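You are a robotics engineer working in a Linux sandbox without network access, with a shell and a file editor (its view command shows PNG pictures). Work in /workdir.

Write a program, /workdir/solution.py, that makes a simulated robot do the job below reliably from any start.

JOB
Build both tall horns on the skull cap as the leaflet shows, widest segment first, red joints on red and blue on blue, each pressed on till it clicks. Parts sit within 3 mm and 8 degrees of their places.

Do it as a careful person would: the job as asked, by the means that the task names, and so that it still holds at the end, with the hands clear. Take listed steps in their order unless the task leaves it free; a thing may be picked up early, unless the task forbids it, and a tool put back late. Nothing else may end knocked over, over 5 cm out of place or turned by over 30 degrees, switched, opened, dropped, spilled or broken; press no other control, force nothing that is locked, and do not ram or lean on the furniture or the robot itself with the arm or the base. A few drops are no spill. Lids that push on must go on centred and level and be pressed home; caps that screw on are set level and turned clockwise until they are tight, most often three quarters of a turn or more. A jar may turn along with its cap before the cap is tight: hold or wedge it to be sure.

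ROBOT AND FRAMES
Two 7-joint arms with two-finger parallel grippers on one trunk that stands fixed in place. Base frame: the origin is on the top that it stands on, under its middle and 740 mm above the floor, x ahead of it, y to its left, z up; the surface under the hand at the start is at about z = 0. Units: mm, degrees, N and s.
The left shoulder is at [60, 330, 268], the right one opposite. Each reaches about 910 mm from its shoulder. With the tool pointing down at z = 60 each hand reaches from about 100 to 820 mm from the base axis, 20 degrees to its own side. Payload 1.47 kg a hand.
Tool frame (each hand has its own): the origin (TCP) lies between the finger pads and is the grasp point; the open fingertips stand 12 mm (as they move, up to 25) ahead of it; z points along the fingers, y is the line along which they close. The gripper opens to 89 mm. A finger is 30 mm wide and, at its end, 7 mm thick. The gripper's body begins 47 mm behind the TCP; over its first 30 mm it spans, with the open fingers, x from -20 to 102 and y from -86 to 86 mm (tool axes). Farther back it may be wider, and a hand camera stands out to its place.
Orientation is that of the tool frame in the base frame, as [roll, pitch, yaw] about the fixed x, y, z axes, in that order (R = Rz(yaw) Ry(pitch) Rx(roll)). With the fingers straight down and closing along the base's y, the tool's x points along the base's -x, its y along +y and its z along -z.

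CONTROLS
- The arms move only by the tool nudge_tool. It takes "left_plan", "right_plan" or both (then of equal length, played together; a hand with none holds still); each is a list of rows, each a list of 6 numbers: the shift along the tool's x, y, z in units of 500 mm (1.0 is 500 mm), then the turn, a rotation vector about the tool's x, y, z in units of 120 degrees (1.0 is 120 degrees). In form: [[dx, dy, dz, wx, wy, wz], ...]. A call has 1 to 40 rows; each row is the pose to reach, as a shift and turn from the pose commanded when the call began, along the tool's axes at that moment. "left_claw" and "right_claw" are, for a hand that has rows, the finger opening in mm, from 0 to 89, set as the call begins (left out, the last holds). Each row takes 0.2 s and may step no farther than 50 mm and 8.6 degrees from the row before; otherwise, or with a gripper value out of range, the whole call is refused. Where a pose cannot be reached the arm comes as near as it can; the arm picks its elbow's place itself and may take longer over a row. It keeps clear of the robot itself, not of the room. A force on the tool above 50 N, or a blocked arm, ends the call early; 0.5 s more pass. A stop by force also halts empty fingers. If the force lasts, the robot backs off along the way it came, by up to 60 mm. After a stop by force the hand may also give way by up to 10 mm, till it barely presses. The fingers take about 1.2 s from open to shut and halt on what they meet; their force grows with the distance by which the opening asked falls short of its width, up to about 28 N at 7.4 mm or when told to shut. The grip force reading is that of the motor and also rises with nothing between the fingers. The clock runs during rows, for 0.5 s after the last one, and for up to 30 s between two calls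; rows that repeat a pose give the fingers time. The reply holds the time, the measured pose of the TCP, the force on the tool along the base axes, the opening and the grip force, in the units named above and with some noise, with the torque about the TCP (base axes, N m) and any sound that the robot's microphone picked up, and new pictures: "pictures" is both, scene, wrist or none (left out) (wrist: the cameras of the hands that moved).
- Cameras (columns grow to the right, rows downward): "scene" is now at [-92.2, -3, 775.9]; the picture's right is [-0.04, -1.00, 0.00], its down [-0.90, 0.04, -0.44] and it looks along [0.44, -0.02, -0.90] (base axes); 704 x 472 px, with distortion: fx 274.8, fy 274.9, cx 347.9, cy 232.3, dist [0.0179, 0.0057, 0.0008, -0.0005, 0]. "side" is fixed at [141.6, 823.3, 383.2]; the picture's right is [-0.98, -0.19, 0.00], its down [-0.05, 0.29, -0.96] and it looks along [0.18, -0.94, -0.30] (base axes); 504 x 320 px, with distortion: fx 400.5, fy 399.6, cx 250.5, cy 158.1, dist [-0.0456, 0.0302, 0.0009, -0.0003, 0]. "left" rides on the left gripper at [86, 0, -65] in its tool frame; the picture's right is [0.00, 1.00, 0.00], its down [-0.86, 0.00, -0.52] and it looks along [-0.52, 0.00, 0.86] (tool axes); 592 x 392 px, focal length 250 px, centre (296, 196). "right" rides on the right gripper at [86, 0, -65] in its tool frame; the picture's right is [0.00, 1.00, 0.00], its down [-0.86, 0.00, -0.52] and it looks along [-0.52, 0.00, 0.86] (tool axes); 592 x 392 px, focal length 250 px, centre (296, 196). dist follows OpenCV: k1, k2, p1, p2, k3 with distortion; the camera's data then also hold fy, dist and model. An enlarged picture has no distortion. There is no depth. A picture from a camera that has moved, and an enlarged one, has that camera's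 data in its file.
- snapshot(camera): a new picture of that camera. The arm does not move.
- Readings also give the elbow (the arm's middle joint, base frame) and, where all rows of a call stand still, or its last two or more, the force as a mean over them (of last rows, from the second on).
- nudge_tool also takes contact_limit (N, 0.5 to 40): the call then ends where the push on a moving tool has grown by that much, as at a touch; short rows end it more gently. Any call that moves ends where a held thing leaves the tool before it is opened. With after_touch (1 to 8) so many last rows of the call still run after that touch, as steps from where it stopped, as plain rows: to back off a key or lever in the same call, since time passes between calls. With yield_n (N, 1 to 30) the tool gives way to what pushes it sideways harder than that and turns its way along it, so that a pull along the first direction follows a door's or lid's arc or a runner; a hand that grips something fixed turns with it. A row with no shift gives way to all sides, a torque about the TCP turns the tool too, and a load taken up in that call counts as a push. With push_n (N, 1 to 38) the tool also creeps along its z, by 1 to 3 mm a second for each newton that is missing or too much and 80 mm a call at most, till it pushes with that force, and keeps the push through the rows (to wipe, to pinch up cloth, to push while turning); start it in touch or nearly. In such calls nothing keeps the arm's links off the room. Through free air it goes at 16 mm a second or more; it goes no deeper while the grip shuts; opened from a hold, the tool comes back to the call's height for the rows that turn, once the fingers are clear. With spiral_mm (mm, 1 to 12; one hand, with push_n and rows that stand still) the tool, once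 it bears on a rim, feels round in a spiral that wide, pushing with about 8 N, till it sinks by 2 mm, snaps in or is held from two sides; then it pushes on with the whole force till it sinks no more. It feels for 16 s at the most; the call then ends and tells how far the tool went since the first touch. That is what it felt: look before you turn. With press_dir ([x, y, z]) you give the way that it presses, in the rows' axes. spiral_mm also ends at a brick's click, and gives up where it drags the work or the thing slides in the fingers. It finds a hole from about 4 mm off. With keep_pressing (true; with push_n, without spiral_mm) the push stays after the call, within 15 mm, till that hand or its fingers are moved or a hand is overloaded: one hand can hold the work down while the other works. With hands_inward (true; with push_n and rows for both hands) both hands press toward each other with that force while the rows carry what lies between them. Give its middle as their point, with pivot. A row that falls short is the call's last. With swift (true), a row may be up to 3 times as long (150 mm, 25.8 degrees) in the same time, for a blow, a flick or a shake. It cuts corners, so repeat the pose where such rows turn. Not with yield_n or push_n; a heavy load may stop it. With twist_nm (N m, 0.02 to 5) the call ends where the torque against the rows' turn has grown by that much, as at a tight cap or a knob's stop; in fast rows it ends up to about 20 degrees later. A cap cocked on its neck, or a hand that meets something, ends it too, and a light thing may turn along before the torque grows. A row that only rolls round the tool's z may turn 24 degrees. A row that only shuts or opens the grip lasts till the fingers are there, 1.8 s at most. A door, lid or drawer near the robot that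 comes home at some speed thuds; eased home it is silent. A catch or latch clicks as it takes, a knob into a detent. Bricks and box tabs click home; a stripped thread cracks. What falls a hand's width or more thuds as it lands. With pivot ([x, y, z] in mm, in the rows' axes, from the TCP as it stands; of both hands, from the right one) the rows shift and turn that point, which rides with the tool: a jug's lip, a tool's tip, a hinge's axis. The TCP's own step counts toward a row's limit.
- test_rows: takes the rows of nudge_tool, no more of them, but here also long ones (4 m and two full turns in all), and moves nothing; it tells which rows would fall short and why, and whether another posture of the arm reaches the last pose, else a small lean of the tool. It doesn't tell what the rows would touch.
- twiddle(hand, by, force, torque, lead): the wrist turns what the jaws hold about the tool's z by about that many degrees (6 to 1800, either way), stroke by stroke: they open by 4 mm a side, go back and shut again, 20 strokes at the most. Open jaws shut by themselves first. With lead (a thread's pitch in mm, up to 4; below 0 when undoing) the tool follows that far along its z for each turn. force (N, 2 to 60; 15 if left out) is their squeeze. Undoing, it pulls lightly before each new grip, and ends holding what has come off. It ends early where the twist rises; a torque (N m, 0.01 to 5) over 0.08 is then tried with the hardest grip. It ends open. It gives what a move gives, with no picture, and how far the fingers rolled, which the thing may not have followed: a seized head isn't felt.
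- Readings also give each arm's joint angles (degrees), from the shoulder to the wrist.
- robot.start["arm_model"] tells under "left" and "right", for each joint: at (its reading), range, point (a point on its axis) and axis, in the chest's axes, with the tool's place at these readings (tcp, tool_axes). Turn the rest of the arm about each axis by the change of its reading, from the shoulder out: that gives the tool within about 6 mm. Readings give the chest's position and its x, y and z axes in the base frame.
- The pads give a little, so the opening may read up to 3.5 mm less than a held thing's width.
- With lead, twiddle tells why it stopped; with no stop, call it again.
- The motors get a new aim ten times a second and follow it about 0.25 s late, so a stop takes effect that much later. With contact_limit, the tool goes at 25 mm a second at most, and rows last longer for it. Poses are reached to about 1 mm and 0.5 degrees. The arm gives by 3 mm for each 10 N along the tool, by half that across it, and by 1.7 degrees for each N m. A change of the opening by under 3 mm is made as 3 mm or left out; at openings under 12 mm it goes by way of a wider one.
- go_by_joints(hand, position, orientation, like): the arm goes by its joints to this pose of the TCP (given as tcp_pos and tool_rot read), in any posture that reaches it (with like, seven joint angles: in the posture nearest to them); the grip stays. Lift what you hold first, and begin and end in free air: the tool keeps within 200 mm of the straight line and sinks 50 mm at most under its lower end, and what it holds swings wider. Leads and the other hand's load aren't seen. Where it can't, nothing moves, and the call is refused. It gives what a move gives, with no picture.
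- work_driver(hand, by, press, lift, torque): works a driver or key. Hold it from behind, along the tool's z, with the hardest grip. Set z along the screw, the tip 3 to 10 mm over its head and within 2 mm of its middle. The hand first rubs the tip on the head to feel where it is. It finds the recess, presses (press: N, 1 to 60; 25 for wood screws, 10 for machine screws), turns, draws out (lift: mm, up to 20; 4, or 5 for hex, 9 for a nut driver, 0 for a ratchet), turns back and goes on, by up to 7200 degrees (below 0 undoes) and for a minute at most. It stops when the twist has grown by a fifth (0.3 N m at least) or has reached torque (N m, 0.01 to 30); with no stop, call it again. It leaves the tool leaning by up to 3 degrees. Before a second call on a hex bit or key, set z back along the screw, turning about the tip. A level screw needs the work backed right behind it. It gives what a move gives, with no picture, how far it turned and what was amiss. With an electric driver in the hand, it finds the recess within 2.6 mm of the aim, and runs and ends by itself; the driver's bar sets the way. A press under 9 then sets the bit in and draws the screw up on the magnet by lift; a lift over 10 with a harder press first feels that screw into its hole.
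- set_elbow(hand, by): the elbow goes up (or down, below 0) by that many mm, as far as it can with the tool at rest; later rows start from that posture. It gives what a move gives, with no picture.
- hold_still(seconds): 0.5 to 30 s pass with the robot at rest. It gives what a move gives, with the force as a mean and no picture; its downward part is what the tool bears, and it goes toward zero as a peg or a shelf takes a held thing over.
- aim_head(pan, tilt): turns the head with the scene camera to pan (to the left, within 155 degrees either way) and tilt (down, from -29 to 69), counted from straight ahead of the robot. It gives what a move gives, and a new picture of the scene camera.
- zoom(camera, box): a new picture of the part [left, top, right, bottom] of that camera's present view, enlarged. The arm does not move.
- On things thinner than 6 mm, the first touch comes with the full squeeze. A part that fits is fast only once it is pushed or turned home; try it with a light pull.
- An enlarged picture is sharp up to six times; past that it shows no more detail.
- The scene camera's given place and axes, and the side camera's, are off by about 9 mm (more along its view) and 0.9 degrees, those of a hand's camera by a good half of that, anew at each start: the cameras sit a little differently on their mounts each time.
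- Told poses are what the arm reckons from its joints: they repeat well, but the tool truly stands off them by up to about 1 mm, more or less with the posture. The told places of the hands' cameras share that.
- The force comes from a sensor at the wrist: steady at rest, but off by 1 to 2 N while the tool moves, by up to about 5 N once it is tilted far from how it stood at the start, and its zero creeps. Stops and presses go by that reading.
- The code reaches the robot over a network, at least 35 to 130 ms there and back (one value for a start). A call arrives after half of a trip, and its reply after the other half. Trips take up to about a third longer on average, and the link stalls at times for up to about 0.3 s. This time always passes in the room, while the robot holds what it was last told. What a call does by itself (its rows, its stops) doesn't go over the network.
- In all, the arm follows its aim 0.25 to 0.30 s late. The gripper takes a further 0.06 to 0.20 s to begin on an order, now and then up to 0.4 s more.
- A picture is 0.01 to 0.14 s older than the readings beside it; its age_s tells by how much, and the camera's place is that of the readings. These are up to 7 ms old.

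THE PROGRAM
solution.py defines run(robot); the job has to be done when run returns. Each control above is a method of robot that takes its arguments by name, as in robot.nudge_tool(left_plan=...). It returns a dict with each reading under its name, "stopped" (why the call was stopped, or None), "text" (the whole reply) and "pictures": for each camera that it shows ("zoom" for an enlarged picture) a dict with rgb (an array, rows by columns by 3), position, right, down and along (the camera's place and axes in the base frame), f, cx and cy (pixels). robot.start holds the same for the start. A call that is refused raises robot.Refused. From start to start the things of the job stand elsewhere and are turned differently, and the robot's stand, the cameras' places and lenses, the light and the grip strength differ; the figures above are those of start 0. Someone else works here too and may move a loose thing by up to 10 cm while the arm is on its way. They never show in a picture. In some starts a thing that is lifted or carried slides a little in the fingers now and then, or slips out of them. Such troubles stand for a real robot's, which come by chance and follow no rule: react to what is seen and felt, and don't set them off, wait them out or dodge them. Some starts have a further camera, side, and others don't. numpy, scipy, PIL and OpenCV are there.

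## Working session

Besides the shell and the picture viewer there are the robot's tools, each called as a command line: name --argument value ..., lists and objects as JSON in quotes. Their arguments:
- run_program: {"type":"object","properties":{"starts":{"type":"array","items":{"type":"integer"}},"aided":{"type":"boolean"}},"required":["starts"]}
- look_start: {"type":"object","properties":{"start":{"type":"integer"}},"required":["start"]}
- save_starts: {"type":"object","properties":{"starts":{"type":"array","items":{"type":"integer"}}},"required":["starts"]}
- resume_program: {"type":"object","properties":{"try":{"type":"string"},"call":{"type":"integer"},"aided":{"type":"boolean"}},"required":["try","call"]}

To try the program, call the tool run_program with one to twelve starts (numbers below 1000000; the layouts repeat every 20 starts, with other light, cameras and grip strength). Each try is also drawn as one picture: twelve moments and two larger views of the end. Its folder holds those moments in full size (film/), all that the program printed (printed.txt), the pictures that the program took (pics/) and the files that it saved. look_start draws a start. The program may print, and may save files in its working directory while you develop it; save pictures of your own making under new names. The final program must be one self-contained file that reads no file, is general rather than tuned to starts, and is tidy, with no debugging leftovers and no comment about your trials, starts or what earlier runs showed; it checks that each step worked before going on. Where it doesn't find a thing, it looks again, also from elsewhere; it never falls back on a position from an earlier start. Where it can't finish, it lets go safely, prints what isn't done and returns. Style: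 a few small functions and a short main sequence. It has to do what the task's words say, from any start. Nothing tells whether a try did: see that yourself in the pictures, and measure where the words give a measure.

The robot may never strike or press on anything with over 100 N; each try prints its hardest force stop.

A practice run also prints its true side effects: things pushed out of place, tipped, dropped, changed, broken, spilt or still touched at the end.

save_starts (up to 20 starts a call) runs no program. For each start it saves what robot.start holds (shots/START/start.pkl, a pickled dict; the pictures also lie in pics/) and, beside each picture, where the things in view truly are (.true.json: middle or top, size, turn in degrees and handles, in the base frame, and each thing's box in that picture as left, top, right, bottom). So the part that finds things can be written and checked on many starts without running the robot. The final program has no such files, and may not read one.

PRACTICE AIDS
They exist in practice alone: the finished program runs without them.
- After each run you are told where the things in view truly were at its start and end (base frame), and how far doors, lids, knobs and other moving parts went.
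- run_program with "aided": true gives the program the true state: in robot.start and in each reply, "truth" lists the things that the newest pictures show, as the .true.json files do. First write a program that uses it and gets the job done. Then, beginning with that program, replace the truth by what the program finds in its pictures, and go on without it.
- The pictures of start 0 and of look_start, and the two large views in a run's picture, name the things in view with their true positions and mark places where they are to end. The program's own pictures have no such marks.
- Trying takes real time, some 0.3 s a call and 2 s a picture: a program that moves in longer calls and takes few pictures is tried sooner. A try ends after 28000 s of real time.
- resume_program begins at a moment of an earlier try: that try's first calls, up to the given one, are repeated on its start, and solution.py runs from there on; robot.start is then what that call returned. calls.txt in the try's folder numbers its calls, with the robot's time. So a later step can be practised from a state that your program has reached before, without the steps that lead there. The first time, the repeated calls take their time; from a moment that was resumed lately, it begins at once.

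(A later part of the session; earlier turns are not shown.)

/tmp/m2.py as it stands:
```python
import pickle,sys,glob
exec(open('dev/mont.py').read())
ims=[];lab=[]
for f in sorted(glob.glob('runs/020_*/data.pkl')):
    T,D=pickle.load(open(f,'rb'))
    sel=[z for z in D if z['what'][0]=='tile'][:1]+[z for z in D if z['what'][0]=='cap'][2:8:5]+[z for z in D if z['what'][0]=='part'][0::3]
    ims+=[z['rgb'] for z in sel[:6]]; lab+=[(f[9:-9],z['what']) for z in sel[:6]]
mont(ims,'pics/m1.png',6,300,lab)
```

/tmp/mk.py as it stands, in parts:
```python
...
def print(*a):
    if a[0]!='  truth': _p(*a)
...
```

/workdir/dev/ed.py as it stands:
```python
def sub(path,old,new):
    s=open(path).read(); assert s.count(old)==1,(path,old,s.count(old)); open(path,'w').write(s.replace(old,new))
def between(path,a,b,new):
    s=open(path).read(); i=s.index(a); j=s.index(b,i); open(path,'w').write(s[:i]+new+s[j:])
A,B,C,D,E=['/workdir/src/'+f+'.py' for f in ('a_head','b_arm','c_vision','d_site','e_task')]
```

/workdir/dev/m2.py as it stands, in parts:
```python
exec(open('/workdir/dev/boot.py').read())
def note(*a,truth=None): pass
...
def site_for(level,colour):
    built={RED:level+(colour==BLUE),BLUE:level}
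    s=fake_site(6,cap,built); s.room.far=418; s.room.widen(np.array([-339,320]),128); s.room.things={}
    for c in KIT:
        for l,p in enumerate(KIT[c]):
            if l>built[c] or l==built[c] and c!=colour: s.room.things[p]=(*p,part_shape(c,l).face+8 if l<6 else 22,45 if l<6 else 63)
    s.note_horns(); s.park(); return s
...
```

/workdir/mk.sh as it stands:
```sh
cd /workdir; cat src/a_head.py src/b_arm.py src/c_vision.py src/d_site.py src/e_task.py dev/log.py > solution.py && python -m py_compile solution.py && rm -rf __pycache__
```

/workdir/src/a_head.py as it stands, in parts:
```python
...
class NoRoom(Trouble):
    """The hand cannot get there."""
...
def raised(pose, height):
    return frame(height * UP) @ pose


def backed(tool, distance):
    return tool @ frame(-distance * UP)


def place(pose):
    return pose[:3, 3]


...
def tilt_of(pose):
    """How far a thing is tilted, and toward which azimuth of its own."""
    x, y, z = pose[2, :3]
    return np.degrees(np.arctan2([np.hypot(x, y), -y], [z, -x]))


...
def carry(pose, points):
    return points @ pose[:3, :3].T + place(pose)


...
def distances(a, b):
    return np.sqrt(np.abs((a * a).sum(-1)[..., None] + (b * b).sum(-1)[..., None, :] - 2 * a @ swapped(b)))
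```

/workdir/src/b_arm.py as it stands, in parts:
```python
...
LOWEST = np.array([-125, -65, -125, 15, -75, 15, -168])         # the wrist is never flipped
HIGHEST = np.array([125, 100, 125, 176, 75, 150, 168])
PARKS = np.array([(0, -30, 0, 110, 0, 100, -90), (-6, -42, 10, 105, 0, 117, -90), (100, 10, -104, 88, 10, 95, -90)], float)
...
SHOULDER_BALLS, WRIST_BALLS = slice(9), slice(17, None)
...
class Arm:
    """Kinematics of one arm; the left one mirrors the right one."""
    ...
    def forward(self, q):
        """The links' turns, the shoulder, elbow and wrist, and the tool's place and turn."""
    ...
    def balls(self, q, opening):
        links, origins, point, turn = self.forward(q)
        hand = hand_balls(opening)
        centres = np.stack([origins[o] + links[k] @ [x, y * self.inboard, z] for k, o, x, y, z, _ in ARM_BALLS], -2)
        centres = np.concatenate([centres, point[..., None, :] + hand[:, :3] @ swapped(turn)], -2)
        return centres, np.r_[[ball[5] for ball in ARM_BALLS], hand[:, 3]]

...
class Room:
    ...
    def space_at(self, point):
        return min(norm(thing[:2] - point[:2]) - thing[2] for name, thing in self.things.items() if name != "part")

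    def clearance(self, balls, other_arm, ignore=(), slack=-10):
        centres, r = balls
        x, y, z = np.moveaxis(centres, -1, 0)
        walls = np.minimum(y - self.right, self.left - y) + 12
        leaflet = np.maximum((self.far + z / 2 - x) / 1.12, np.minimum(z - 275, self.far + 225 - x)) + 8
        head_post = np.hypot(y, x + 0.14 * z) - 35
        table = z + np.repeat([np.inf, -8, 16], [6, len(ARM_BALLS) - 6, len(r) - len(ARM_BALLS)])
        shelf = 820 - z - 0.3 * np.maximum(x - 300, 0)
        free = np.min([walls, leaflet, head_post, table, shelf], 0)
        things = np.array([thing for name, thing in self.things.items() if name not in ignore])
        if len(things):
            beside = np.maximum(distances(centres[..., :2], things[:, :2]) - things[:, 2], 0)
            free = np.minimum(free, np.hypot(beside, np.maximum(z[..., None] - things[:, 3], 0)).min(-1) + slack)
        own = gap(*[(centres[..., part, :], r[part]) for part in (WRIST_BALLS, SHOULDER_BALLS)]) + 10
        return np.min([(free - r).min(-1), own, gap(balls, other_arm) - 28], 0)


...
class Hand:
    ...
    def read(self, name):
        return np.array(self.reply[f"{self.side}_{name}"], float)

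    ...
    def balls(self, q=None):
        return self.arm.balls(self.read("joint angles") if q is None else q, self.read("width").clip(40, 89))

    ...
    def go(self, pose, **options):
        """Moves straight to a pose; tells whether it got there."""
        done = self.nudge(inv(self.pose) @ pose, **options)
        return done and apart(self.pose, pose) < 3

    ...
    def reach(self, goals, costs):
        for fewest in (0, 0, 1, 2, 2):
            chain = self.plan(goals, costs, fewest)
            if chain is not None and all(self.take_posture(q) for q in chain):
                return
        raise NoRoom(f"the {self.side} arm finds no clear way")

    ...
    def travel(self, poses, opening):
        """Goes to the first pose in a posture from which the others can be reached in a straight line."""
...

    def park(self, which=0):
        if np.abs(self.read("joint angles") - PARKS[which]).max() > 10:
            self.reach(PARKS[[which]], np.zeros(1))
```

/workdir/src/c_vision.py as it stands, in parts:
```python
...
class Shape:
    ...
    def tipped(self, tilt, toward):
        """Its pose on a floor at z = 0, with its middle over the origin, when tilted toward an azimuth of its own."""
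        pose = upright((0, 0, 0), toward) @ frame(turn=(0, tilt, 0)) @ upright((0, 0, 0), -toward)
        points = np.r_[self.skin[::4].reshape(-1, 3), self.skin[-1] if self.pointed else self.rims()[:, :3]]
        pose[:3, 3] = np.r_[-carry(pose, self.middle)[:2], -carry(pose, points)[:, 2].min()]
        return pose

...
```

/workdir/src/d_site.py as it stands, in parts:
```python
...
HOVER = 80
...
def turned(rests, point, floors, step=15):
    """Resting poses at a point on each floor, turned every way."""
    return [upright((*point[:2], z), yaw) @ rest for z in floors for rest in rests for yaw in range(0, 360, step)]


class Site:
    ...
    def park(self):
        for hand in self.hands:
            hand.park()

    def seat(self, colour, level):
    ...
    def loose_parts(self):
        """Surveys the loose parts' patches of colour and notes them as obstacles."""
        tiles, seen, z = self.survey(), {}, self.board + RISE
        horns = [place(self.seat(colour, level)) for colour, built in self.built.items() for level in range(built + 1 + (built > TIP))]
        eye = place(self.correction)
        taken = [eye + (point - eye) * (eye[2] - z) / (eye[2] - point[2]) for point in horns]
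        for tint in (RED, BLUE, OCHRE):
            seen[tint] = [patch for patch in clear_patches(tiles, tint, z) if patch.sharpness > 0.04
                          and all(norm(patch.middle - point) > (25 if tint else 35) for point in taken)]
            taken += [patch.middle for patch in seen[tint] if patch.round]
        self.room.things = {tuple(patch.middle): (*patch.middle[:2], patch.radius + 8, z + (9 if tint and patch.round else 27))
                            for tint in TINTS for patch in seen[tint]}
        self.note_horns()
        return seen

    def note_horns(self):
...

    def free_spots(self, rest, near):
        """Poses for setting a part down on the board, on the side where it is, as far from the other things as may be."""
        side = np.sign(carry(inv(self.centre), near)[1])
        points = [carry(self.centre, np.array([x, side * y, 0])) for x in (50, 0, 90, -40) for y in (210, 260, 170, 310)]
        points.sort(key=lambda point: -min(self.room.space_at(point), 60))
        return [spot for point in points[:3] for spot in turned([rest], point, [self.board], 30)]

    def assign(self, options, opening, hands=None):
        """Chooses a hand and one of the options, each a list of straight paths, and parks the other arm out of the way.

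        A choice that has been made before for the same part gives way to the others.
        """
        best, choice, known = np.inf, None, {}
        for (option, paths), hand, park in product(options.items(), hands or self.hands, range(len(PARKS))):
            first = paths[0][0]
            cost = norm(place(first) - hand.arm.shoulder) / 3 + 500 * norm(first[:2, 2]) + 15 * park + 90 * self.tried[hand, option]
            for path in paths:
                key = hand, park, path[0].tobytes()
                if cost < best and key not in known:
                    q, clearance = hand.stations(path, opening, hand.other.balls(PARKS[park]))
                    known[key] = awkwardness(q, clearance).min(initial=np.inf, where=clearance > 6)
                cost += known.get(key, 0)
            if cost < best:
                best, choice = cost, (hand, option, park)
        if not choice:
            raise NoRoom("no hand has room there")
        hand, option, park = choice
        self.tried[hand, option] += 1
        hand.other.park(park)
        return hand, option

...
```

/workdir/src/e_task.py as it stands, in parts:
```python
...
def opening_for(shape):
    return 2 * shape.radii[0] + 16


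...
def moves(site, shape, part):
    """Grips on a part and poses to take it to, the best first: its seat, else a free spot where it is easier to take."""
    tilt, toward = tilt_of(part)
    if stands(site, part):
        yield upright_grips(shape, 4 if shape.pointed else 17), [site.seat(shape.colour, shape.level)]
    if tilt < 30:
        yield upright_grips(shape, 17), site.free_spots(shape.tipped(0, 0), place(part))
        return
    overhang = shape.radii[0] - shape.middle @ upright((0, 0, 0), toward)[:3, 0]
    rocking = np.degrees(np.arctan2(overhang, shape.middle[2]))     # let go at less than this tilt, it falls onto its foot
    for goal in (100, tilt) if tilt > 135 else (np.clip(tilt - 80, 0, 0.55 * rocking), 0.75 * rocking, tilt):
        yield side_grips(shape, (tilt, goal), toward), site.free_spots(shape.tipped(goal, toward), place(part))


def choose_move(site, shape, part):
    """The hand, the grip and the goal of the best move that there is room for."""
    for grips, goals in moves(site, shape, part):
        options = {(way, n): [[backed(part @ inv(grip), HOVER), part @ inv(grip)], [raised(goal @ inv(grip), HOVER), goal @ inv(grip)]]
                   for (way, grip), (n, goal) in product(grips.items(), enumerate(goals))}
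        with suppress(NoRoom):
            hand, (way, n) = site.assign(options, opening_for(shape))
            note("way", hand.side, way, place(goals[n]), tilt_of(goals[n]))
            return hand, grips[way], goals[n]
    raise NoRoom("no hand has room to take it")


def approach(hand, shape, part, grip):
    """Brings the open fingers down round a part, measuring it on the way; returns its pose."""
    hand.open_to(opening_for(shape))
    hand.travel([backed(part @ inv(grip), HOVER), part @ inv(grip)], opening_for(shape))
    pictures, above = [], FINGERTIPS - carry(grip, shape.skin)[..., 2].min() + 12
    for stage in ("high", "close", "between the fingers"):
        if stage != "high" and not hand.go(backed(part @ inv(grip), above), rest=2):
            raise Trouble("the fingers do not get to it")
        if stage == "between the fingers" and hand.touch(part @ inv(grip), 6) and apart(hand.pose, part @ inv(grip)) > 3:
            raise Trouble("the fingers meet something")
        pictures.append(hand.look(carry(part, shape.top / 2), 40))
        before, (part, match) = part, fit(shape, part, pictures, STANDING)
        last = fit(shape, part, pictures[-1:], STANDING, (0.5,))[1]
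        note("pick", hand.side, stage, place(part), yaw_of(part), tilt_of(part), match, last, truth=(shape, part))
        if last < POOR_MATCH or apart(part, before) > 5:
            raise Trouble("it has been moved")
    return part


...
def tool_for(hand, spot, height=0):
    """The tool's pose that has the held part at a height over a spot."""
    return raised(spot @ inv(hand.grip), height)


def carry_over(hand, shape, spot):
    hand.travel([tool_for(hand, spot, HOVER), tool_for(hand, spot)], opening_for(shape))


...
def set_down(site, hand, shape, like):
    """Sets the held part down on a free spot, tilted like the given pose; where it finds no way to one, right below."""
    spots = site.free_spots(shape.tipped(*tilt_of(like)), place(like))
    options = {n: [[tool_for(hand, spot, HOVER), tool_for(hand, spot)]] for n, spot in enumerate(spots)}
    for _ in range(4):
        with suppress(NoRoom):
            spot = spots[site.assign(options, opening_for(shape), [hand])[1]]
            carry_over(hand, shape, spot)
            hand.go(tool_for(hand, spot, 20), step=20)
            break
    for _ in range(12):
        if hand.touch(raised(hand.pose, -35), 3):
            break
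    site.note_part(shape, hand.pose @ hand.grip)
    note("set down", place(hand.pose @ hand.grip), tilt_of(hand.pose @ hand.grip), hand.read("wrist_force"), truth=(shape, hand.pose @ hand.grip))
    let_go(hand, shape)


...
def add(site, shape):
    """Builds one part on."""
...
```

View /tmp/a.png

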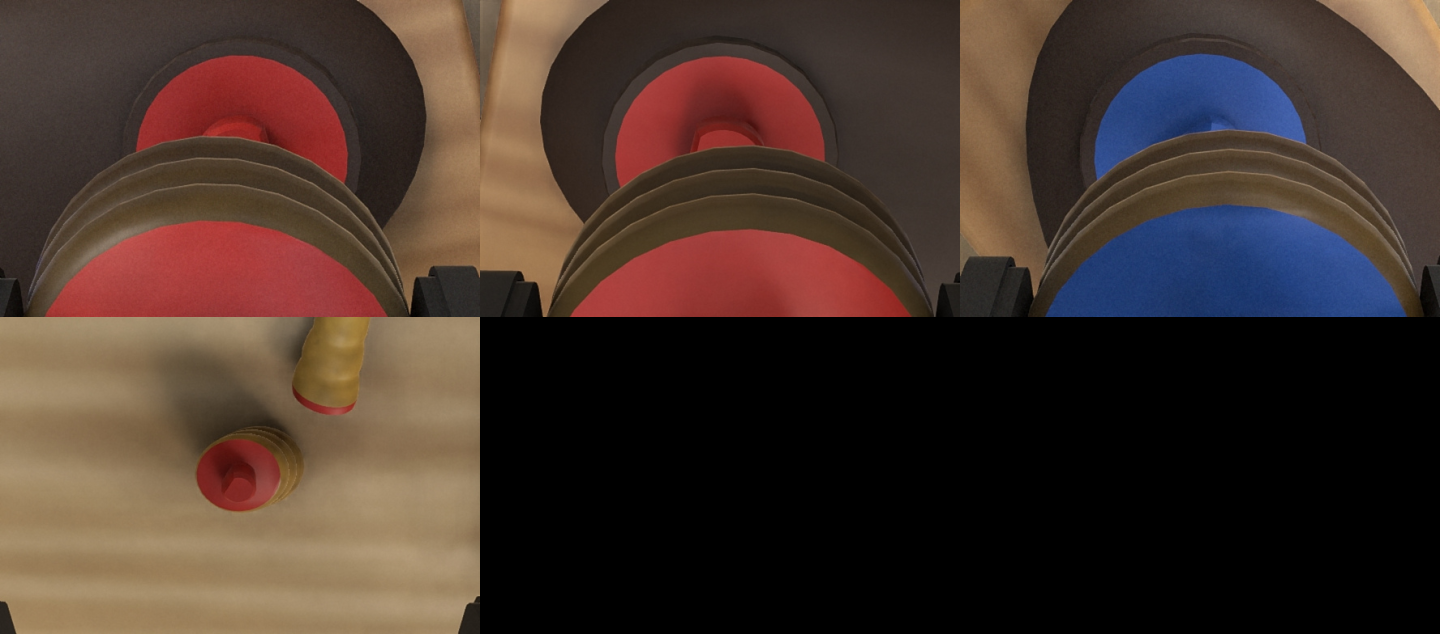

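```bash
cd /workdir && grep -h -o "out of reach.*" runs/05[0-3]*/log.txt runs/04[09]*/log.txt | cut -c1-260 | sed 's/row [0-9]*/row/g' | sort | uniq -c | sort -rn | head; cat > dev/x.py <<'E'
exec(open('/workdir/dev/boot.py').read())
import re
def own(side,q):
    c,r=Arm(side).balls(np.array(q,float),60)
    G=distances(c,c)-r[:,None]-r
    sub=G[WRIST_BALLS][:,SHOULDER_BALLS]; i,j=np.unravel_index(sub.argmin(),sub.shape)
    A=Arm(side); links,o,p,t=A.forward(np.array(q,float))
    return round(sub.min(),1),int(17+i),int(j),'wrist',o[2].round(),'elbow',o[1].round(),'minz',(c[6:24,2]-r[6:24]).min().round()
for f in sorted(glob.glob('/workdir/runs/0[45]*/log.txt')):
    seen=set()
    for l in open(f):
        if l.startswith('REFUSED go_by'):
            q=eval(re.search(r"'like': (\[.*?\])",l)[1]); side=re.search(r"'hand': '(\w+)'",l)[1]
            if tuple(q) not in seen: print(f[14:24],'REF',side,q,own(side,q)); seen.add(tuple(q))
        elif 'out of reach' in l:
            q=eval(re.search(r" q (\[.*?\])",l)[1]); side='left' if 'left hand out' in l else 'right'
            if tuple(q) not in seen: print(f[14:24],'OUT',side,q,own(side,q),l[l.index('out of reach'):][50:130]); seen.add(tuple(q))
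rows=[]
for f in sorted(glob.glob('/workdir/runs/0[45]*/log.txt')):
    for l in open(f):
        m=re.match(r"\d+ (go_by_joints|nudge_tool) \{(.*?)\} .* q (\[.*?\])",l)
        if m and 'out of reach' not in l:
            side='left' if 'left' in m[2] else 'right'; rows.append((own(side,eval(m[3]))[:3],side,m[3]))
rows.sort()
for r in rows[:60:4]: print(r)
E
python dev/x.py
```

```text
     12 out of reach, approached as far as the arm can: row (row: the arm would meet the robot's body; short by 4.0 mm and 0.0 degrees)"]
      1 out of reach, approached as far as the arm can: row (row: the arm would meet the robot's body; short by 5.0 mm and 0.0 degrees)"]
      1 out of reach, approached as far as the arm can: row (row: the arm would meet the robot's body; short by 19.0 mm and 0.0 degrees)"]
      1 out of reach, approached as far as the arm can: row (row: the arm would meet the robot's body; short by 17.0 mm and 0.0 degrees)"]
047_start3 REF left [55.4, 29.6, -60.3, 170.0, 54.8, 141.5, 76.2] (np.float64(13.0), 19, 4, 'wrist', array([232., 369., 195.]), 'elbow', array([193., 218., 510.]), 'minz', np.float64(89.0))
050_start4 REF left [77.5, 28.8, -39.8, 121.2, -10.9, 95.0, 153.0] (np.float64(182.1), 37, 1, 'wrist', array([376.,  44., 285.]), 'elbow', array([131., 165., 505.]), 'minz', np.float64(127.0))
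051_start4 REF left [56.5, 24.4, -19.1, 120.1, -15.4, 97.6, 162.0] (np.float64(181.6), 37, 1, 'wrist', array([393.,  57., 288.]), 'elbow', array([166., 201., 514.]), 'minz', np.float64(126.0))
051_start4 REF left [47.0, 23.5, -9.1, 119.9, -17.7, 98.6, 165.0] (np.float64(181.5), 37, 1, 'wrist', array([396.,  60., 289.]), 'elbow', array([178., 215., 516.]), 'minz', np.float64(126.0))
053_start3 REF left [2.0, 59.2, 90.4, 164.4, -60.4, 132.3, -162.0] (np.float64(17.5), 17, 6, 'wrist', array([ 38., 111., 261.]), 'elbow', array([310., 269., 418.]), 'minz', np.float64(112.0))
053_start3 REF left [1.6, 53.4, 91.6, 165.1, -59.9, 127.5, -165.0] (np.float64(14.8), 17, 6, 'wrist', array([ 36., 115., 262.]), 'elbow', array([293., 271., 444.]), 'minz', np.float64(112.0))
053_start3 REF left [7.7, 20.9, 65.2, 157.9, -44.5, 120.0, -116.8] (np.float64(16.8), 28, 3, 'wrist', array([129.,  89., 235.]), 'elbow', array([178., 266., 534.]), 'minz', np.float64(114.0))
053_start3 OUT left [19, 58, 65, 160, -71, 120, -156] (np.float64(24.7), 40, 0, 'wrist', array([ 38., 105., 180.]), 'elbow', array([291., 200., 404.]), 'minz', np.float64(34.0)) w 1 (row 1: the arm would meet the robot's body; short by 17.0 mm and 0.0 degree
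053_start3 REF left [1.7, 74.1, 90.0, 166.1, -62.7, 143.3, -159.0] (np.float64(10.9), 17, 6, 'wrist', array([ 34., 121., 262.]), 'elbow', array([340., 269., 348.]), 'minz', np.float64(112.0))
053_start3 REF left [2.5, 32.1, 75.8, 159.8, -55.5, 124.1, -98.8] (np.float64(23.2), 28, 2, 'wrist', array([ 99.,  92., 235.]), 'elbow', array([224., 272., 509.]), 'minz', np.float64(114.0))
053_start3 REF left [-3.0, 6.0, 51.5, 146.5, -48.8, 142.5, -77.1] (np.float64(57.4), 28, 3, 'wrist', array([267., 101., 298.]), 'elbow', array([125., 292., 556.]), 'minz', np.float64(189.0))
053_start3 REF left [1.4, 68.8, 91.1, 166.8, -62.8, 138.8, -162.0] (np.float64(8.2), 17, 6, 'wrist', array([ 32., 124., 263.]), 'elbow', array([331., 271., 375.]), 'minz', np.float64(112.0))
053_start3 OUT left [-7, 53, 77, 160, -61, 119, -161] (np.float64(26.1), 40, 1, 'wrist', array([120.,  99., 223.]), 'elbow', array([306., 309., 435.]), 'minz', np.float64(72.0)) w 3 (row 3: the arm would meet the robot's body; short by 5.0 mm and 0.0 degrees
053_start3 OUT left [-20, -29, 121, 160, -31, 57, 156] (np.float64(50.2), 17, 6, 'wrist', array([ 30.,  98., 205.]), 'elbow', array([-80., 231., 511.]), 'minz', np.float64(51.0)) w 3 (row 3: the arm would meet the robot's body; short by 19.0 mm and 0.0 degree
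((np.float64(6.6), 18, 5), 'left', '[-37, -27, 68, 167, 49, 34, -50]')
((np.float64(15.1), 18, 5), 'right', '[18, -52, 50, 168, 60, 39, 16]')
((np.float64(15.7), 28, 5), 'right', '[-32, -65, 29, 158, 26, 85, 158]')
((np.float64(17.0), 17, 6), 'left', '[20, -27, 52, 171, 15, 39, -47]')
((np.float64(19.9), 17, 6), 'right', '[11, -64, 41, 174, 39, 69, -75]')
((np.float64(22.0), 17, 6), 'right', '[10, -62, 42, 173, 40, 67, -165]')
((np.float64(22.4), 17, 6), 'right', '[14, -62, 39, 174, 37, 67, 108]')
((np.float64(22.8), 28, 5), 'left', '[-24, -63, 28, 157, 24, 83, 166]')
((np.float64(23.3), 17, 6), 'right', '[-12, -62, 33, 176, 32, 66, -100]')
((np.float64(23.6), 18, 5), 'right', '[21, -48, 48, 167, 57, 36, 18]')
((np.float64(23.6), 18, 5), 'right', '[21, -49, 48, 167, 57, 36, 19]')
((np.float64(23.7), 28, 5), 'right', '[-26, -63, 25, 158, 22, 83, 163]')
((np.float64(24.9), 17, 6), 'right', '[14, -62, 37, 174, 36, 67, -72]')
((np.float64(26.3), 17, 5), 'left', '[8, -32, 22, 179, 13, 23, -147]')
((np.float64(27.4), 17, 6), 'right', '[14, -60, 35, 174, 34, 64, 108]')
```

```bash
cd /workdir && python - <<'X'
s=open('dev/x.py').read()
i=s.index('def own'); j=s.index('for f in sorted')
s=s[:i]+'''def own(side,q):
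    c,r=Arm(side).balls(np.array(q,float),60)
    d=np.hypot(c[:,0],c[:,1])-r; d2=np.hypot(c[:,0]+.14*c[:,2],c[:,1])-r-35; k=d.argmin()
    return round(float(d.min()),1),int(k),c[k].round().tolist(),round(float(d2.min()))
'''+s[j:].replace("[:3],side","[:4],side").replace("rows[:60:4]","rows[:90:5]")
exec(s)
X
```

```text
047_start3 REF left [55.4, 29.6, -60.3, 170.0, 54.8, 141.5, 76.2] (153.2, 32, [109.0, 118.0, 243.0], 143)
050_start4 REF left [77.5, 28.8, -39.8, 121.2, -10.9, 95.0, 153.0] (156.7, 11, [131.0, 165.0, 505.0], 172)
051_start4 REF left [56.5, 24.4, -19.1, 120.1, -15.4, 97.6, 162.0] (195.8, 7, [35.0, 249.0, 386.0], 174)
051_start4 REF left [47.0, 23.5, -9.1, 119.9, -17.7, 98.6, 165.0] (196.3, 7, [48.0, 248.0, 387.0], 177)
053_start3 REF left [2.0, 59.2, 90.4, 164.4, -60.4, 132.3, -162.0] (42.4, 19, [59.0, 69.0, 246.0], 33)
053_start3 REF left [1.6, 53.4, 91.6, 165.1, -59.9, 127.5, -165.0] (44.5, 19, [58.0, 72.0, 250.0], 35)
053_start3 REF left [7.7, 20.9, 65.2, 157.9, -44.5, 120.0, -116.8] (108.8, 20, [129.0, 89.0, 235.0], 100)
053_start3 OUT left [19, 58, 65, 160, -71, 120, -156] (37.1, 19, [57.0, 63.0, 160.0], 18) w 1 (row 1: the arm would meet the robot's body; short by 17.0 mm and 0.0 degree
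053_start3 REF left [1.7, 74.1, 90.0, 166.1, -62.7, 143.3, -159.0] (43.3, 19, [49.0, 77.0, 243.0], 30)
053_start3 REF left [2.5, 32.1, 75.8, 159.8, -55.5, 124.1, -98.8] (87.4, 20, [99.0, 92.0, 235.0], 73)
053_start3 REF left [-3.0, 6.0, 51.5, 146.5, -48.8, 142.5, -77.1] (205.0, 5, [64.0, 255.0, 268.0], 182)
053_start3 REF left [1.4, 68.8, 91.1, 166.8, -62.8, 138.8, -162.0] (45.9, 19, [49.0, 80.0, 247.0], 33)
053_start3 OUT left [-7, 53, 77, 160, -61, 119, -161] (82.3, 21, [85.0, 96.0, 156.0], 63) w 3 (row 3: the arm would meet the robot's body; short by 5.0 mm and 0.0 degrees
053_start3 OUT left [-20, -29, 121, 160, -31, 57, 156] (16.9, 21, [25.0, 58.0, 141.0], -8) w 3 (row 3: the arm would meet the robot's body; short by 19.0 mm and 0.0 degree
((6.0, 21, [44.0, 28.0, 182.0], -6), 'left', '[9, 54, 79, 148, -48, 121, -158]')
((34.0, 20, [74.0, 35.0, 660.0], 87), 'left', '[52, -21, 25, 105, -4, 75, 16]')
((39.2, 16, [71.0, -48.0, 478.0], 61), 'right', '[-26, -22, 96, 126, 1, 65, 70]')
((42.7, 20, [84.0, -35.0, 384.0], 56), 'right', '[29, -19, 52, 145, 20, 49, 66]')
((43.5, 16, [75.0, -48.0, 478.0], 64), 'right', '[-27, -22, 96, 126, 1, 66, 70]')
((46.1, 21, [57.0, 73.0, 207.0], 31), 'left', '[16, -22, 76, 166, -41, 65, 149]')
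((48.5, 17, [75.0, 60.0, 483.0], 72), 'left', '[4, -26, 65, 132, -2, 70, -58]')
((50.4, 21, [56.0, 78.0, 124.0], 27), 'left', '[-26, -35, 122, 163, -35, 47, 157]')
((53.5, 17, [95.0, 37.0, 573.0], 96), 'left', '[16, -11, 58, 110, -3, 54, -128]')
((61.6, 15, [109.0, 9.0, 447.0], 89), 'left', '[93, 29, -19, 114, 14, 39, 33]')
((68.3, 15, [109.0, 41.0, 501.0], 101), 'left', '[96, 20, -23, 112, 10, 50, 36]')
((68.9, 16, [87.0, -75.0, 479.0], 87), 'right', '[-18, -21, 84, 132, -1, 63, 66]')
((70.6, 15, [118.0, 12.0, 450.0], 98), 'left', '[89, 28, -15, 114, 11, 38, 35]')
((72.9, 16, [91.0, -76.0, 481.0], 90), 'right', '[-18, -21, 83, 132, -1, 62, 66]')
((75.6, 15, [116.0, 44.0, 503.0], 108), 'left', '[90, 19, -16, 112, 7, 49, 37]')
((77.9, 17, [101.0, 76.0, 431.0], 93), 'left', '[-2, -23, 70, 142, -6, 56, -55]')
((80.0, 17, [104.0, 75.0, 429.0], 95), 'left', '[-3, -22, 71, 142, -7, 56, -54]')
((82.3, 21, [85.0, 96.0, 156.0], 63), 'left', '[-7, 53, 77, 160, -61, 119, -161]')
```

```bash
cd /workdir && python - <<'X'
exec(open('/workdir/dev/ed.py').read())
sub(B,'HIGHEST = np.array([125, 100, 125, 176, 75, 150, 168])','HIGHEST = np.array([125, 100, 125, 176, 75, 118, 168])')
sub(B,'np.hypot(y, x + 0.14 * z) - 35','np.hypot(y, x + 0.14 * z) - 55')
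sub(B,'''    def clearance(self, balls''','''    def make_do(self):
        """Gives up some of the margin round the loose parts, which a finger may brush without harm."""
        self.things.update({name: np.subtract(thing, (0, 0, 10, 10)) for name, thing in self.things.items() if name[0] == "loose"})

    def clearance(self, balls''')
between(D,'        self.room.things = {tuple(patch.middle)','        self.note_horns()','''        self.room.things = {("loose", *patch.middle): (*patch.middle[:2], patch.radius + 8, z + (9 if tint and patch.round else 27))
                            for tint in TINTS for patch in seen[tint]}
''')
between(D,'        points = [carry(self.centre, np.array([x, side * y, 0]))','    def assign','''        points = [carry(self.centre, np.array([x, side * y, 0])) for x in (50, 10, 90, -30) for y in (210, 260, 170, 310)]
        enough = min(max(map(self.room.space_at, points)), 70) - 10
        points = [point for point in points if self.room.space_at(point) > enough]
        return [spot for point in points[:3] for spot in turned([rest], point, [self.board], 30)]

''')
between(E,'def choose_move(','def approach','''def way_off(tool):
    return [backed(tool, HOVER), tool]


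def way_onto(tool):
    return [backed(raised(tool, 30), HOVER - 30), tool]


def choose_move(site, shape, part):
    """The hand, the grip and the goal of the best move that there is room for."""
    for _ in range(3):
        for grips, goals in moves(site, shape, part):
            options = {(way, n): [way_off(part @ inv(grip)), way_onto(goal @ inv(grip))]
                       for (way, grip), (n, goal) in product(grips.items(), enumerate(goals))}
            with suppress(NoRoom):
                hand, (way, n) = site.assign(options, opening_for(shape))
                note("way", hand.side, way, place(goals[n]), tilt_of(goals[n]))
                return hand, grips[way], goals[n]
        site.room.make_do()
    raise NoRoom("no hand has room to take it")


''')
sub(E,'hand.travel([backed(part @ inv(grip), HOVER), part @ inv(grip)], opening_for(shape))','hand.travel(way_off(part @ inv(grip)), opening_for(shape))')
sub(E,'hand.travel([tool_for(hand, spot, HOVER), tool_for(hand, spot)], opening_for(shape))','hand.travel(way_onto(tool_for(hand, spot)), opening_for(shape))')
sub(E,'{n: [[tool_for(hand, spot, HOVER), tool_for(hand, spot)]] for','{n: [way_onto(tool_for(hand, spot))] for')
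sub(E,'''            hand.go(tool_for(hand, spot, 20), step=20)
            break
''','''            if hand.go(tool_for(hand, spot, 12), step=20, rest=2):
                break
''')
sub(E,'raised(hand.pose, -35)','raised(hand.pose, -25)')
sub(E,'for _ in range(12):\n        if hand.touch','for _ in range(16):\n        if hand.touch')
X
sed -i 's/way_off/way_to_take/g; s/way_onto/way_to_put/g' src/e_task.py
sed -i "s/s.room.things\[p\]=/s.room.things['loose',p]=/" dev/m2.py
sh mk.sh; (timeout 560 python dev/m3.py 0 24 "range(7)" > /tmp/m1.txt 2>&1 &) ; timeout 560 python dev/m3.py 40 64 "[5,6,6]"; sleep 15; cat /tmp/m1.txt
```

```text
40 L6 c1 at [ 374. -139.] tilt 75: [r 27/39 -> 9 stops 1 5s]
41 L6 c1 at [ 164. -315.] tilt 75: [r 36/39 -> 0 stops 1 4s]
42 L5 c1 at [ 371. -275.] tilt 120: [r 24/53 -> 43 stops 2 9s]
43 L6 c1 at [ 155. -334.] tilt 120: FAIL choose no hand has room to take it 4s
44 L6 c-1 at [269. 343.] tilt 120: [l 11/11 -> 120 stops 1 4s] [l 15/71 -> 34 stops 2 4s]
45 L6 c1 at [ 349. -294.] tilt 75: [r 18/57 -> 0 stops 2 10s]
46 L6 c1 at [ 232. -260.] tilt 120: [r 17/17 -> 120 stops 1 3s] [l 24/62 -> 34 stops 2 5s]
47 L5 c1 at [ 254. -167.] tilt 69: [l 17/63 -> 23 stops 2 7s]
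48 L5 c-1 at [291. 291.] tilt 69: [r 15/54 -> 0 stops 2 5s]
49 L5 c-1 at [261. 276.] tilt 69: [r 6/63 -> 0 stops 2 4s]
50 L6 c1 at [ 302. -355.] tilt 75: [l 12/63 -> 0 stops 2 4s]
51 L6 c1 at [ 231. -192.] tilt 120: [l 36/59 -> 25 stops 2 8s]
52 L6 c1 at [ 283. -124.] tilt 75: [r 18/57 -> 0 stops 2 4s]
53 L6 c-1 at [216. 343.] tilt 75: [l 18/57 -> 0 stops 1 5s]
54 L5 c-1 at [156. 262.] tilt 69: [l 21/48 -> 0 stops 1 4s]
55 L6 c1 at [ 214. -173.] tilt 75: [l 0/66 -> 9 stops 2 5s]
56 L6 c1 at [ 391. -309.] tilt 120: [r 2/2 -> 120 stops 1 9s] [r 21/65 -> 34 stops 1 3s]
57 L5 c1 at [ 347. -209.] tilt 120: [r 1/1 -> 120 stops 2 9s] [r 29/60 -> 31 stops 1 6s]
58 L6 c-1 at [219. 200.] tilt 75: [l 12/63 -> 0 stops 2 7s]
59 L6 c1 at [ 190. -233.] tilt 75: [l 12/63 -> 0 stops 2 8s]
60 L5 c-1 at [157. 336.] tilt 120: FAIL choose no hand has room to take it 5s
61 L6 c-1 at [320. 271.] tilt 75: [l 18/57 -> 0 stops 2 5s]
62 L6 c1 at [ 334. -187.] tilt 75: [r 21/54 -> 0 stops 1 7s]
63 L6 c1 at [ 211. -259.] tilt 75: [l 21/54 -> 0 stops 2 7s]
0 L5 c1 at [ 171. -152.] tilt 120: [l 23/66 -> 31 stops 2 5s]
1 L3 c1 at [ 197. -349.] tilt 66: [r 23/56 -> 33 stops 1 9s]
2 L5 c-1 at [342. 167.] tilt 120: [l 1/1 -> 120 stops 1 7s] [l 50/39 -> 31 stops 2 8s]
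3 L5 c-1 at [361. 254.] tilt 120: [r 27/51 -> 42 stops 2 7s]
4 L5 c1 at [ 398. -144.] tilt 69: [r 21/48 -> 0 stops 1 4s]
5 L4 c1 at [ 269. -211.] tilt 66: [r 0/39 -> 27 stops 1 12s]
6 L3 c1 at [ 255. -212.] tilt 123: [r 21/21 -> 123 stops 1 3s] [r 9/9 -> 123 stops 1 4s] [r 9/9 -> 123 stops 1 4s] [r 9/9 -> 123 stops 1 4s]
7 L6 c1 at [ 361. -191.] tilt 75: [l 3/63 -> 9 stops 2 FAIL park the right arm finds no clear way 38s
8 L5 c-1 at [227. 319.] tilt 69: [l 30/39 -> 0 stops 1 1s]
9 L2 c1 at [ 296. -316.] tilt 126: [r 44/48 -> 34 stops 1 5s]
10 L5 c1 at [ 346. -178.] tilt 120: [r 10/10 -> 120 stops 1 10s] [r 12/65 -> 43 stops 1 5s]
11 L0 c-1 at [197. 327.] tilt 99: [l 27/27 -> 99 stops 1 5s] [l 29/51 -> 19 stops 1 5s]
12 L4 c-1 at [199. 164.] tilt 66: [r 6/60 -> 0 stops 2 7s]
13 L6 c1 at [ 352. -213.] tilt 75: [l 12/63 -> 0 stops 2 FAIL park the right arm finds no clear way 31s
14 L1 c1 at [ 310. -268.] tilt 120: [r 41/45 -> 34 stops 1 7s]
```

```bash
cd /workdir && python - <<'X'
exec(open('/workdir/dev/ed.py').read())
between(D,'    def free_spots','    def assign','''    def free_spots(self, rest):
        """Poses for setting a part down on either side of the board, as far from the other things as may be."""
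        spots = []
        for side in (1, -1):
            points = [carry(self.centre, np.array([x, side * y, 0])) for x in (50, 90, 10, -30) for y in (210, 260, 170, 310)]
            enough = np.clip(max(map(self.room.space_at, points)) - 10, 38, 55)
            for point in [point for point in points if self.room.space_at(point) > enough][:3]:
                spots += turned([rest], point, [self.board], 30)
        return spots

''')
s=open(E).read()
s=s.replace("site.free_spots(shape.tipped(0, 0), place(part))","site.free_spots(shape.tipped(0, 0))").replace("site.free_spots(shape.tipped(goal, toward), place(part))","site.free_spots(shape.tipped(goal, toward))").replace("site.free_spots(shape.tipped(*tilt_of(like)), place(like))","site.free_spots(shape.tipped(*tilt_of(like)))")
open(E,'w').write(s)
between(B,'    def park(self, which=0):','\n\n' ,'XX') if 0 else None
s=open(B).read(); i=s.index('    def park(self, which=0):')
open(B,'w').write(s[:i]+'''    def park(self, which=0):
        """Goes to a resting posture; where the other arm bars the way, that one goes first."""
        if np.abs(self.read("joint angles") - PARKS[which]).max() > 10:
            try:
                self.reach(PARKS[[which]], np.zeros(1))
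            except NoRoom:
                self.other.reach(PARKS[[0]], np.zeros(1))
                self.reach(PARKS[[which]], np.zeros(1))


''')
sub(D,'''        for hand in self.hands:
            hand.park()
''','''        for hand in sorted(self.hands, key=lambda hand: -distances(hand.read("joint angles")[None], PARKS).min()):
            hand.park()
''')
X
sh mk.sh; (timeout 560 python dev/m3.py 0 24 "range(7)" > /tmp/m1.txt 2>&1 &) ; timeout 560 python dev/m3.py 64 90 "[0,1,2,3,4]"; sleep 15; cat /tmp/m1.txt
```

```text
64 L2 c1 at [ 351. -158.] tilt 75: [r 2/38 -> 39 stops 1 7s]
65 L0 c-1 at [388. 252.] tilt 90: [l 27/53 -> 10 stops 1 5s]
66 L4 c1 at [ 262. -331.] tilt 66: [r 9/57 -> 0 stops 1 26s]
67 L3 c-1 at [303. 244.] tilt 123: [l 11/65 -> 47 stops 2 14s]
68 L2 c-1 at [305. 275.] tilt 75: [l 2/38 -> 39 stops 1 11s]
69 L0 c1 at [ 282. -308.] tilt 90: [r 4/48 -> 46 stops 1 9s]
70 L3 c-1 at [238. 355.] tilt 66: [r 6/60 -> 0 stops 2 8s]
71 L4 c-1 at [330. 263.] tilt 66: [l 15/51 -> 0 stops 2 21s]
72 L4 c1 at [ 321. -217.] tilt 123: [r 48/42 -> 33 stops 1 16s]
73 L4 c-1 at [227. 357.] tilt 123: [r 0/0 -> 123 stops 1 17s] [l 0/0 -> 123 stops 1 11s] [r 48/42 -> 33 stops 2 13s]
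74 L0 c1 at [ 331. -275.] tilt 90: [r 4/48 -> 46 stops 2 13s]
75 L3 c-1 at [324. 272.] tilt 123: [l 14/62 -> 47 stops 2 9s]
76 L2 c1 at [ 318. -294.] tilt 147: [r 2/45 -> 100 stops 1 6s] [r 8/53 -> 39 stops 2 10s]
77 L0 c1 at [ 242. -293.] tilt 90: [l 2/42 -> 46 stops 2 8s]
78 L3 c-1 at [284. 302.] tilt 66: [r 3/63 -> 0 stops 2 8s]
79 L0 c1 at [ 291. -268.] tilt 99: [l 4/48 -> 47 stops 2 10s]
80 L4 c1 at [ 294. -201.] tilt 123: [r 0/0 -> 123 stops 1 7s] [r 24/66 -> 33 stops 1 4s]
81 L0 c-1 at [259. 359.] tilt 99: [r 1/51 -> 47 stops 1 6s]
82 L3 c1 at [ 219. -347.] tilt 66: [r 20/53 -> 33 stops 2 7s]
83 L3 c-1 at [240. 178.] tilt 123: [r 23/66 -> 34 stops 2 10s]
84 L3 c1 at [ 342. -339.] tilt 66: [r 6/60 -> 0 stops 2 11s]
85 L3 c-1 at [269. 227.] tilt 123: [r 17/59 -> 47 stops 2 14s]
86 L4 c1 at [ 290. -214.] tilt 123: [r 30/60 -> 33 stops 1 7s]
87 L3 c1 at [ 268. -170.] tilt 66: [r 2/35 -> 33 stops 1 8s]
88 L2 c-1 at [331. 295.] tilt 75: [l 33/42 -> 0 stops 2 5s]
89 L4 c1 at [ 343. -134.] tilt 66: [l 24/42 -> 0 stops 2 8s]
0 L5 c1 at [ 171. -152.] tilt 120: [l 23/66 -> 31 stops 2 16s]
1 L3 c1 at [ 197. -349.] tilt 66: [r 23/56 -> 33 stops 3 18s]
2 L5 c-1 at [342. 167.] tilt 120: [l 1/1 -> 120 stops 2 22s] [l 23/66 -> 31 stops 2 13s]
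3 L5 c-1 at [361. 254.] tilt 120: [r 29/60 -> 31 stops 2 10s]
4 L5 c1 at [ 398. -144.] tilt 69: [r 21/48 -> 0 stops 1 11s]
5 L4 c1 at [ 269. -211.] tilt 66: [r 3/63 -> 0 stops 2 13s]
6 L3 c1 at [ 255. -212.] tilt 123: [r 21/21 -> 123 stops 2 9s] [l 17/59 -> 47 stops 2 15s]
7 L6 c1 at [ 361. -191.] tilt 75: [l 3/72 -> 0 stops 3 12s]
8 L5 c-1 at [227. 319.] tilt 69: [l 30/39 -> 0 stops 1 2s]
9 L2 c1 at [ 296. -316.] tilt 126: [r 41/51 -> 34 stops 1 7s]
10 L5 c1 at [ 346. -178.] tilt 120: [r 9/68 -> 43 stops 2 7s]
11 L0 c-1 at [197. 327.] tilt 99: [l 27/27 -> 99 stops 1 5s] [l 29/51 -> 19 stops 1 4s]
12 L4 c-1 at [199. 164.] tilt 66: [r 6/60 -> 0 stops 2 8s]
13 L6 c1 at [ 352. -213.] tilt 75: [l 3/72 -> 0 stops 3 11s]
14 L1 c1 at [ 310. -268.] tilt 120: [r 41/45 -> 34 stops 2 14s]
15 L6 c1 at [ 237. -132.] tilt 75: [l 12/63 -> 0 stops 2 6s]
16 L3 c1 at [ 319. -147.] tilt 123: [r 0/0 -> 123 stops 1 6s] [l 14/62 -> 47 stops 2 11s]
17 L5 c1 at [ 286. -204.] tilt 120: [r 29/60 -> 31 stops 2 8s]
18 L6 c-1 at [214. 174.] tilt 75: [r 9/9 -> 75 stops 2 13s] [l 12/63 -> 0 stops 2 8s]
19 L4 c-1 at [217. 138.] tilt 66: [l 0/66 -> 0 stops 1 5s]
20 L6 c-1 at [181. 267.] tilt 120: [l 36/59 -> 25 stops 2 11s]
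21 L2 c1 at [ 336. -148.] tilt 75: [l 27/48 -> 0 stops 2 7s]
22 L5 c-1 at [171. 291.] tilt 120: [l 29/60 -> 31 stops 2 6s]
23 L0 c1 at [ 294. -274.] tilt 90: [r 1/45 -> 46 stops 1 10s]
 tilt 75: [l 27/48 -> 0 stops 2 9s]
22 L5 c-1 at [171. 291.] tilt 120: [l 32/57 -> 31 stops 1 5s]
23 L0 c1 at [ 294. -274.] tilt 90: [l 14/30 -> 46 stops 2 71s]
```

```bash
cd /workdir && sh mk.sh && rm -rf /tmp/src_054 && cp -r src /tmp/src_054
```

```text
(no output)
```

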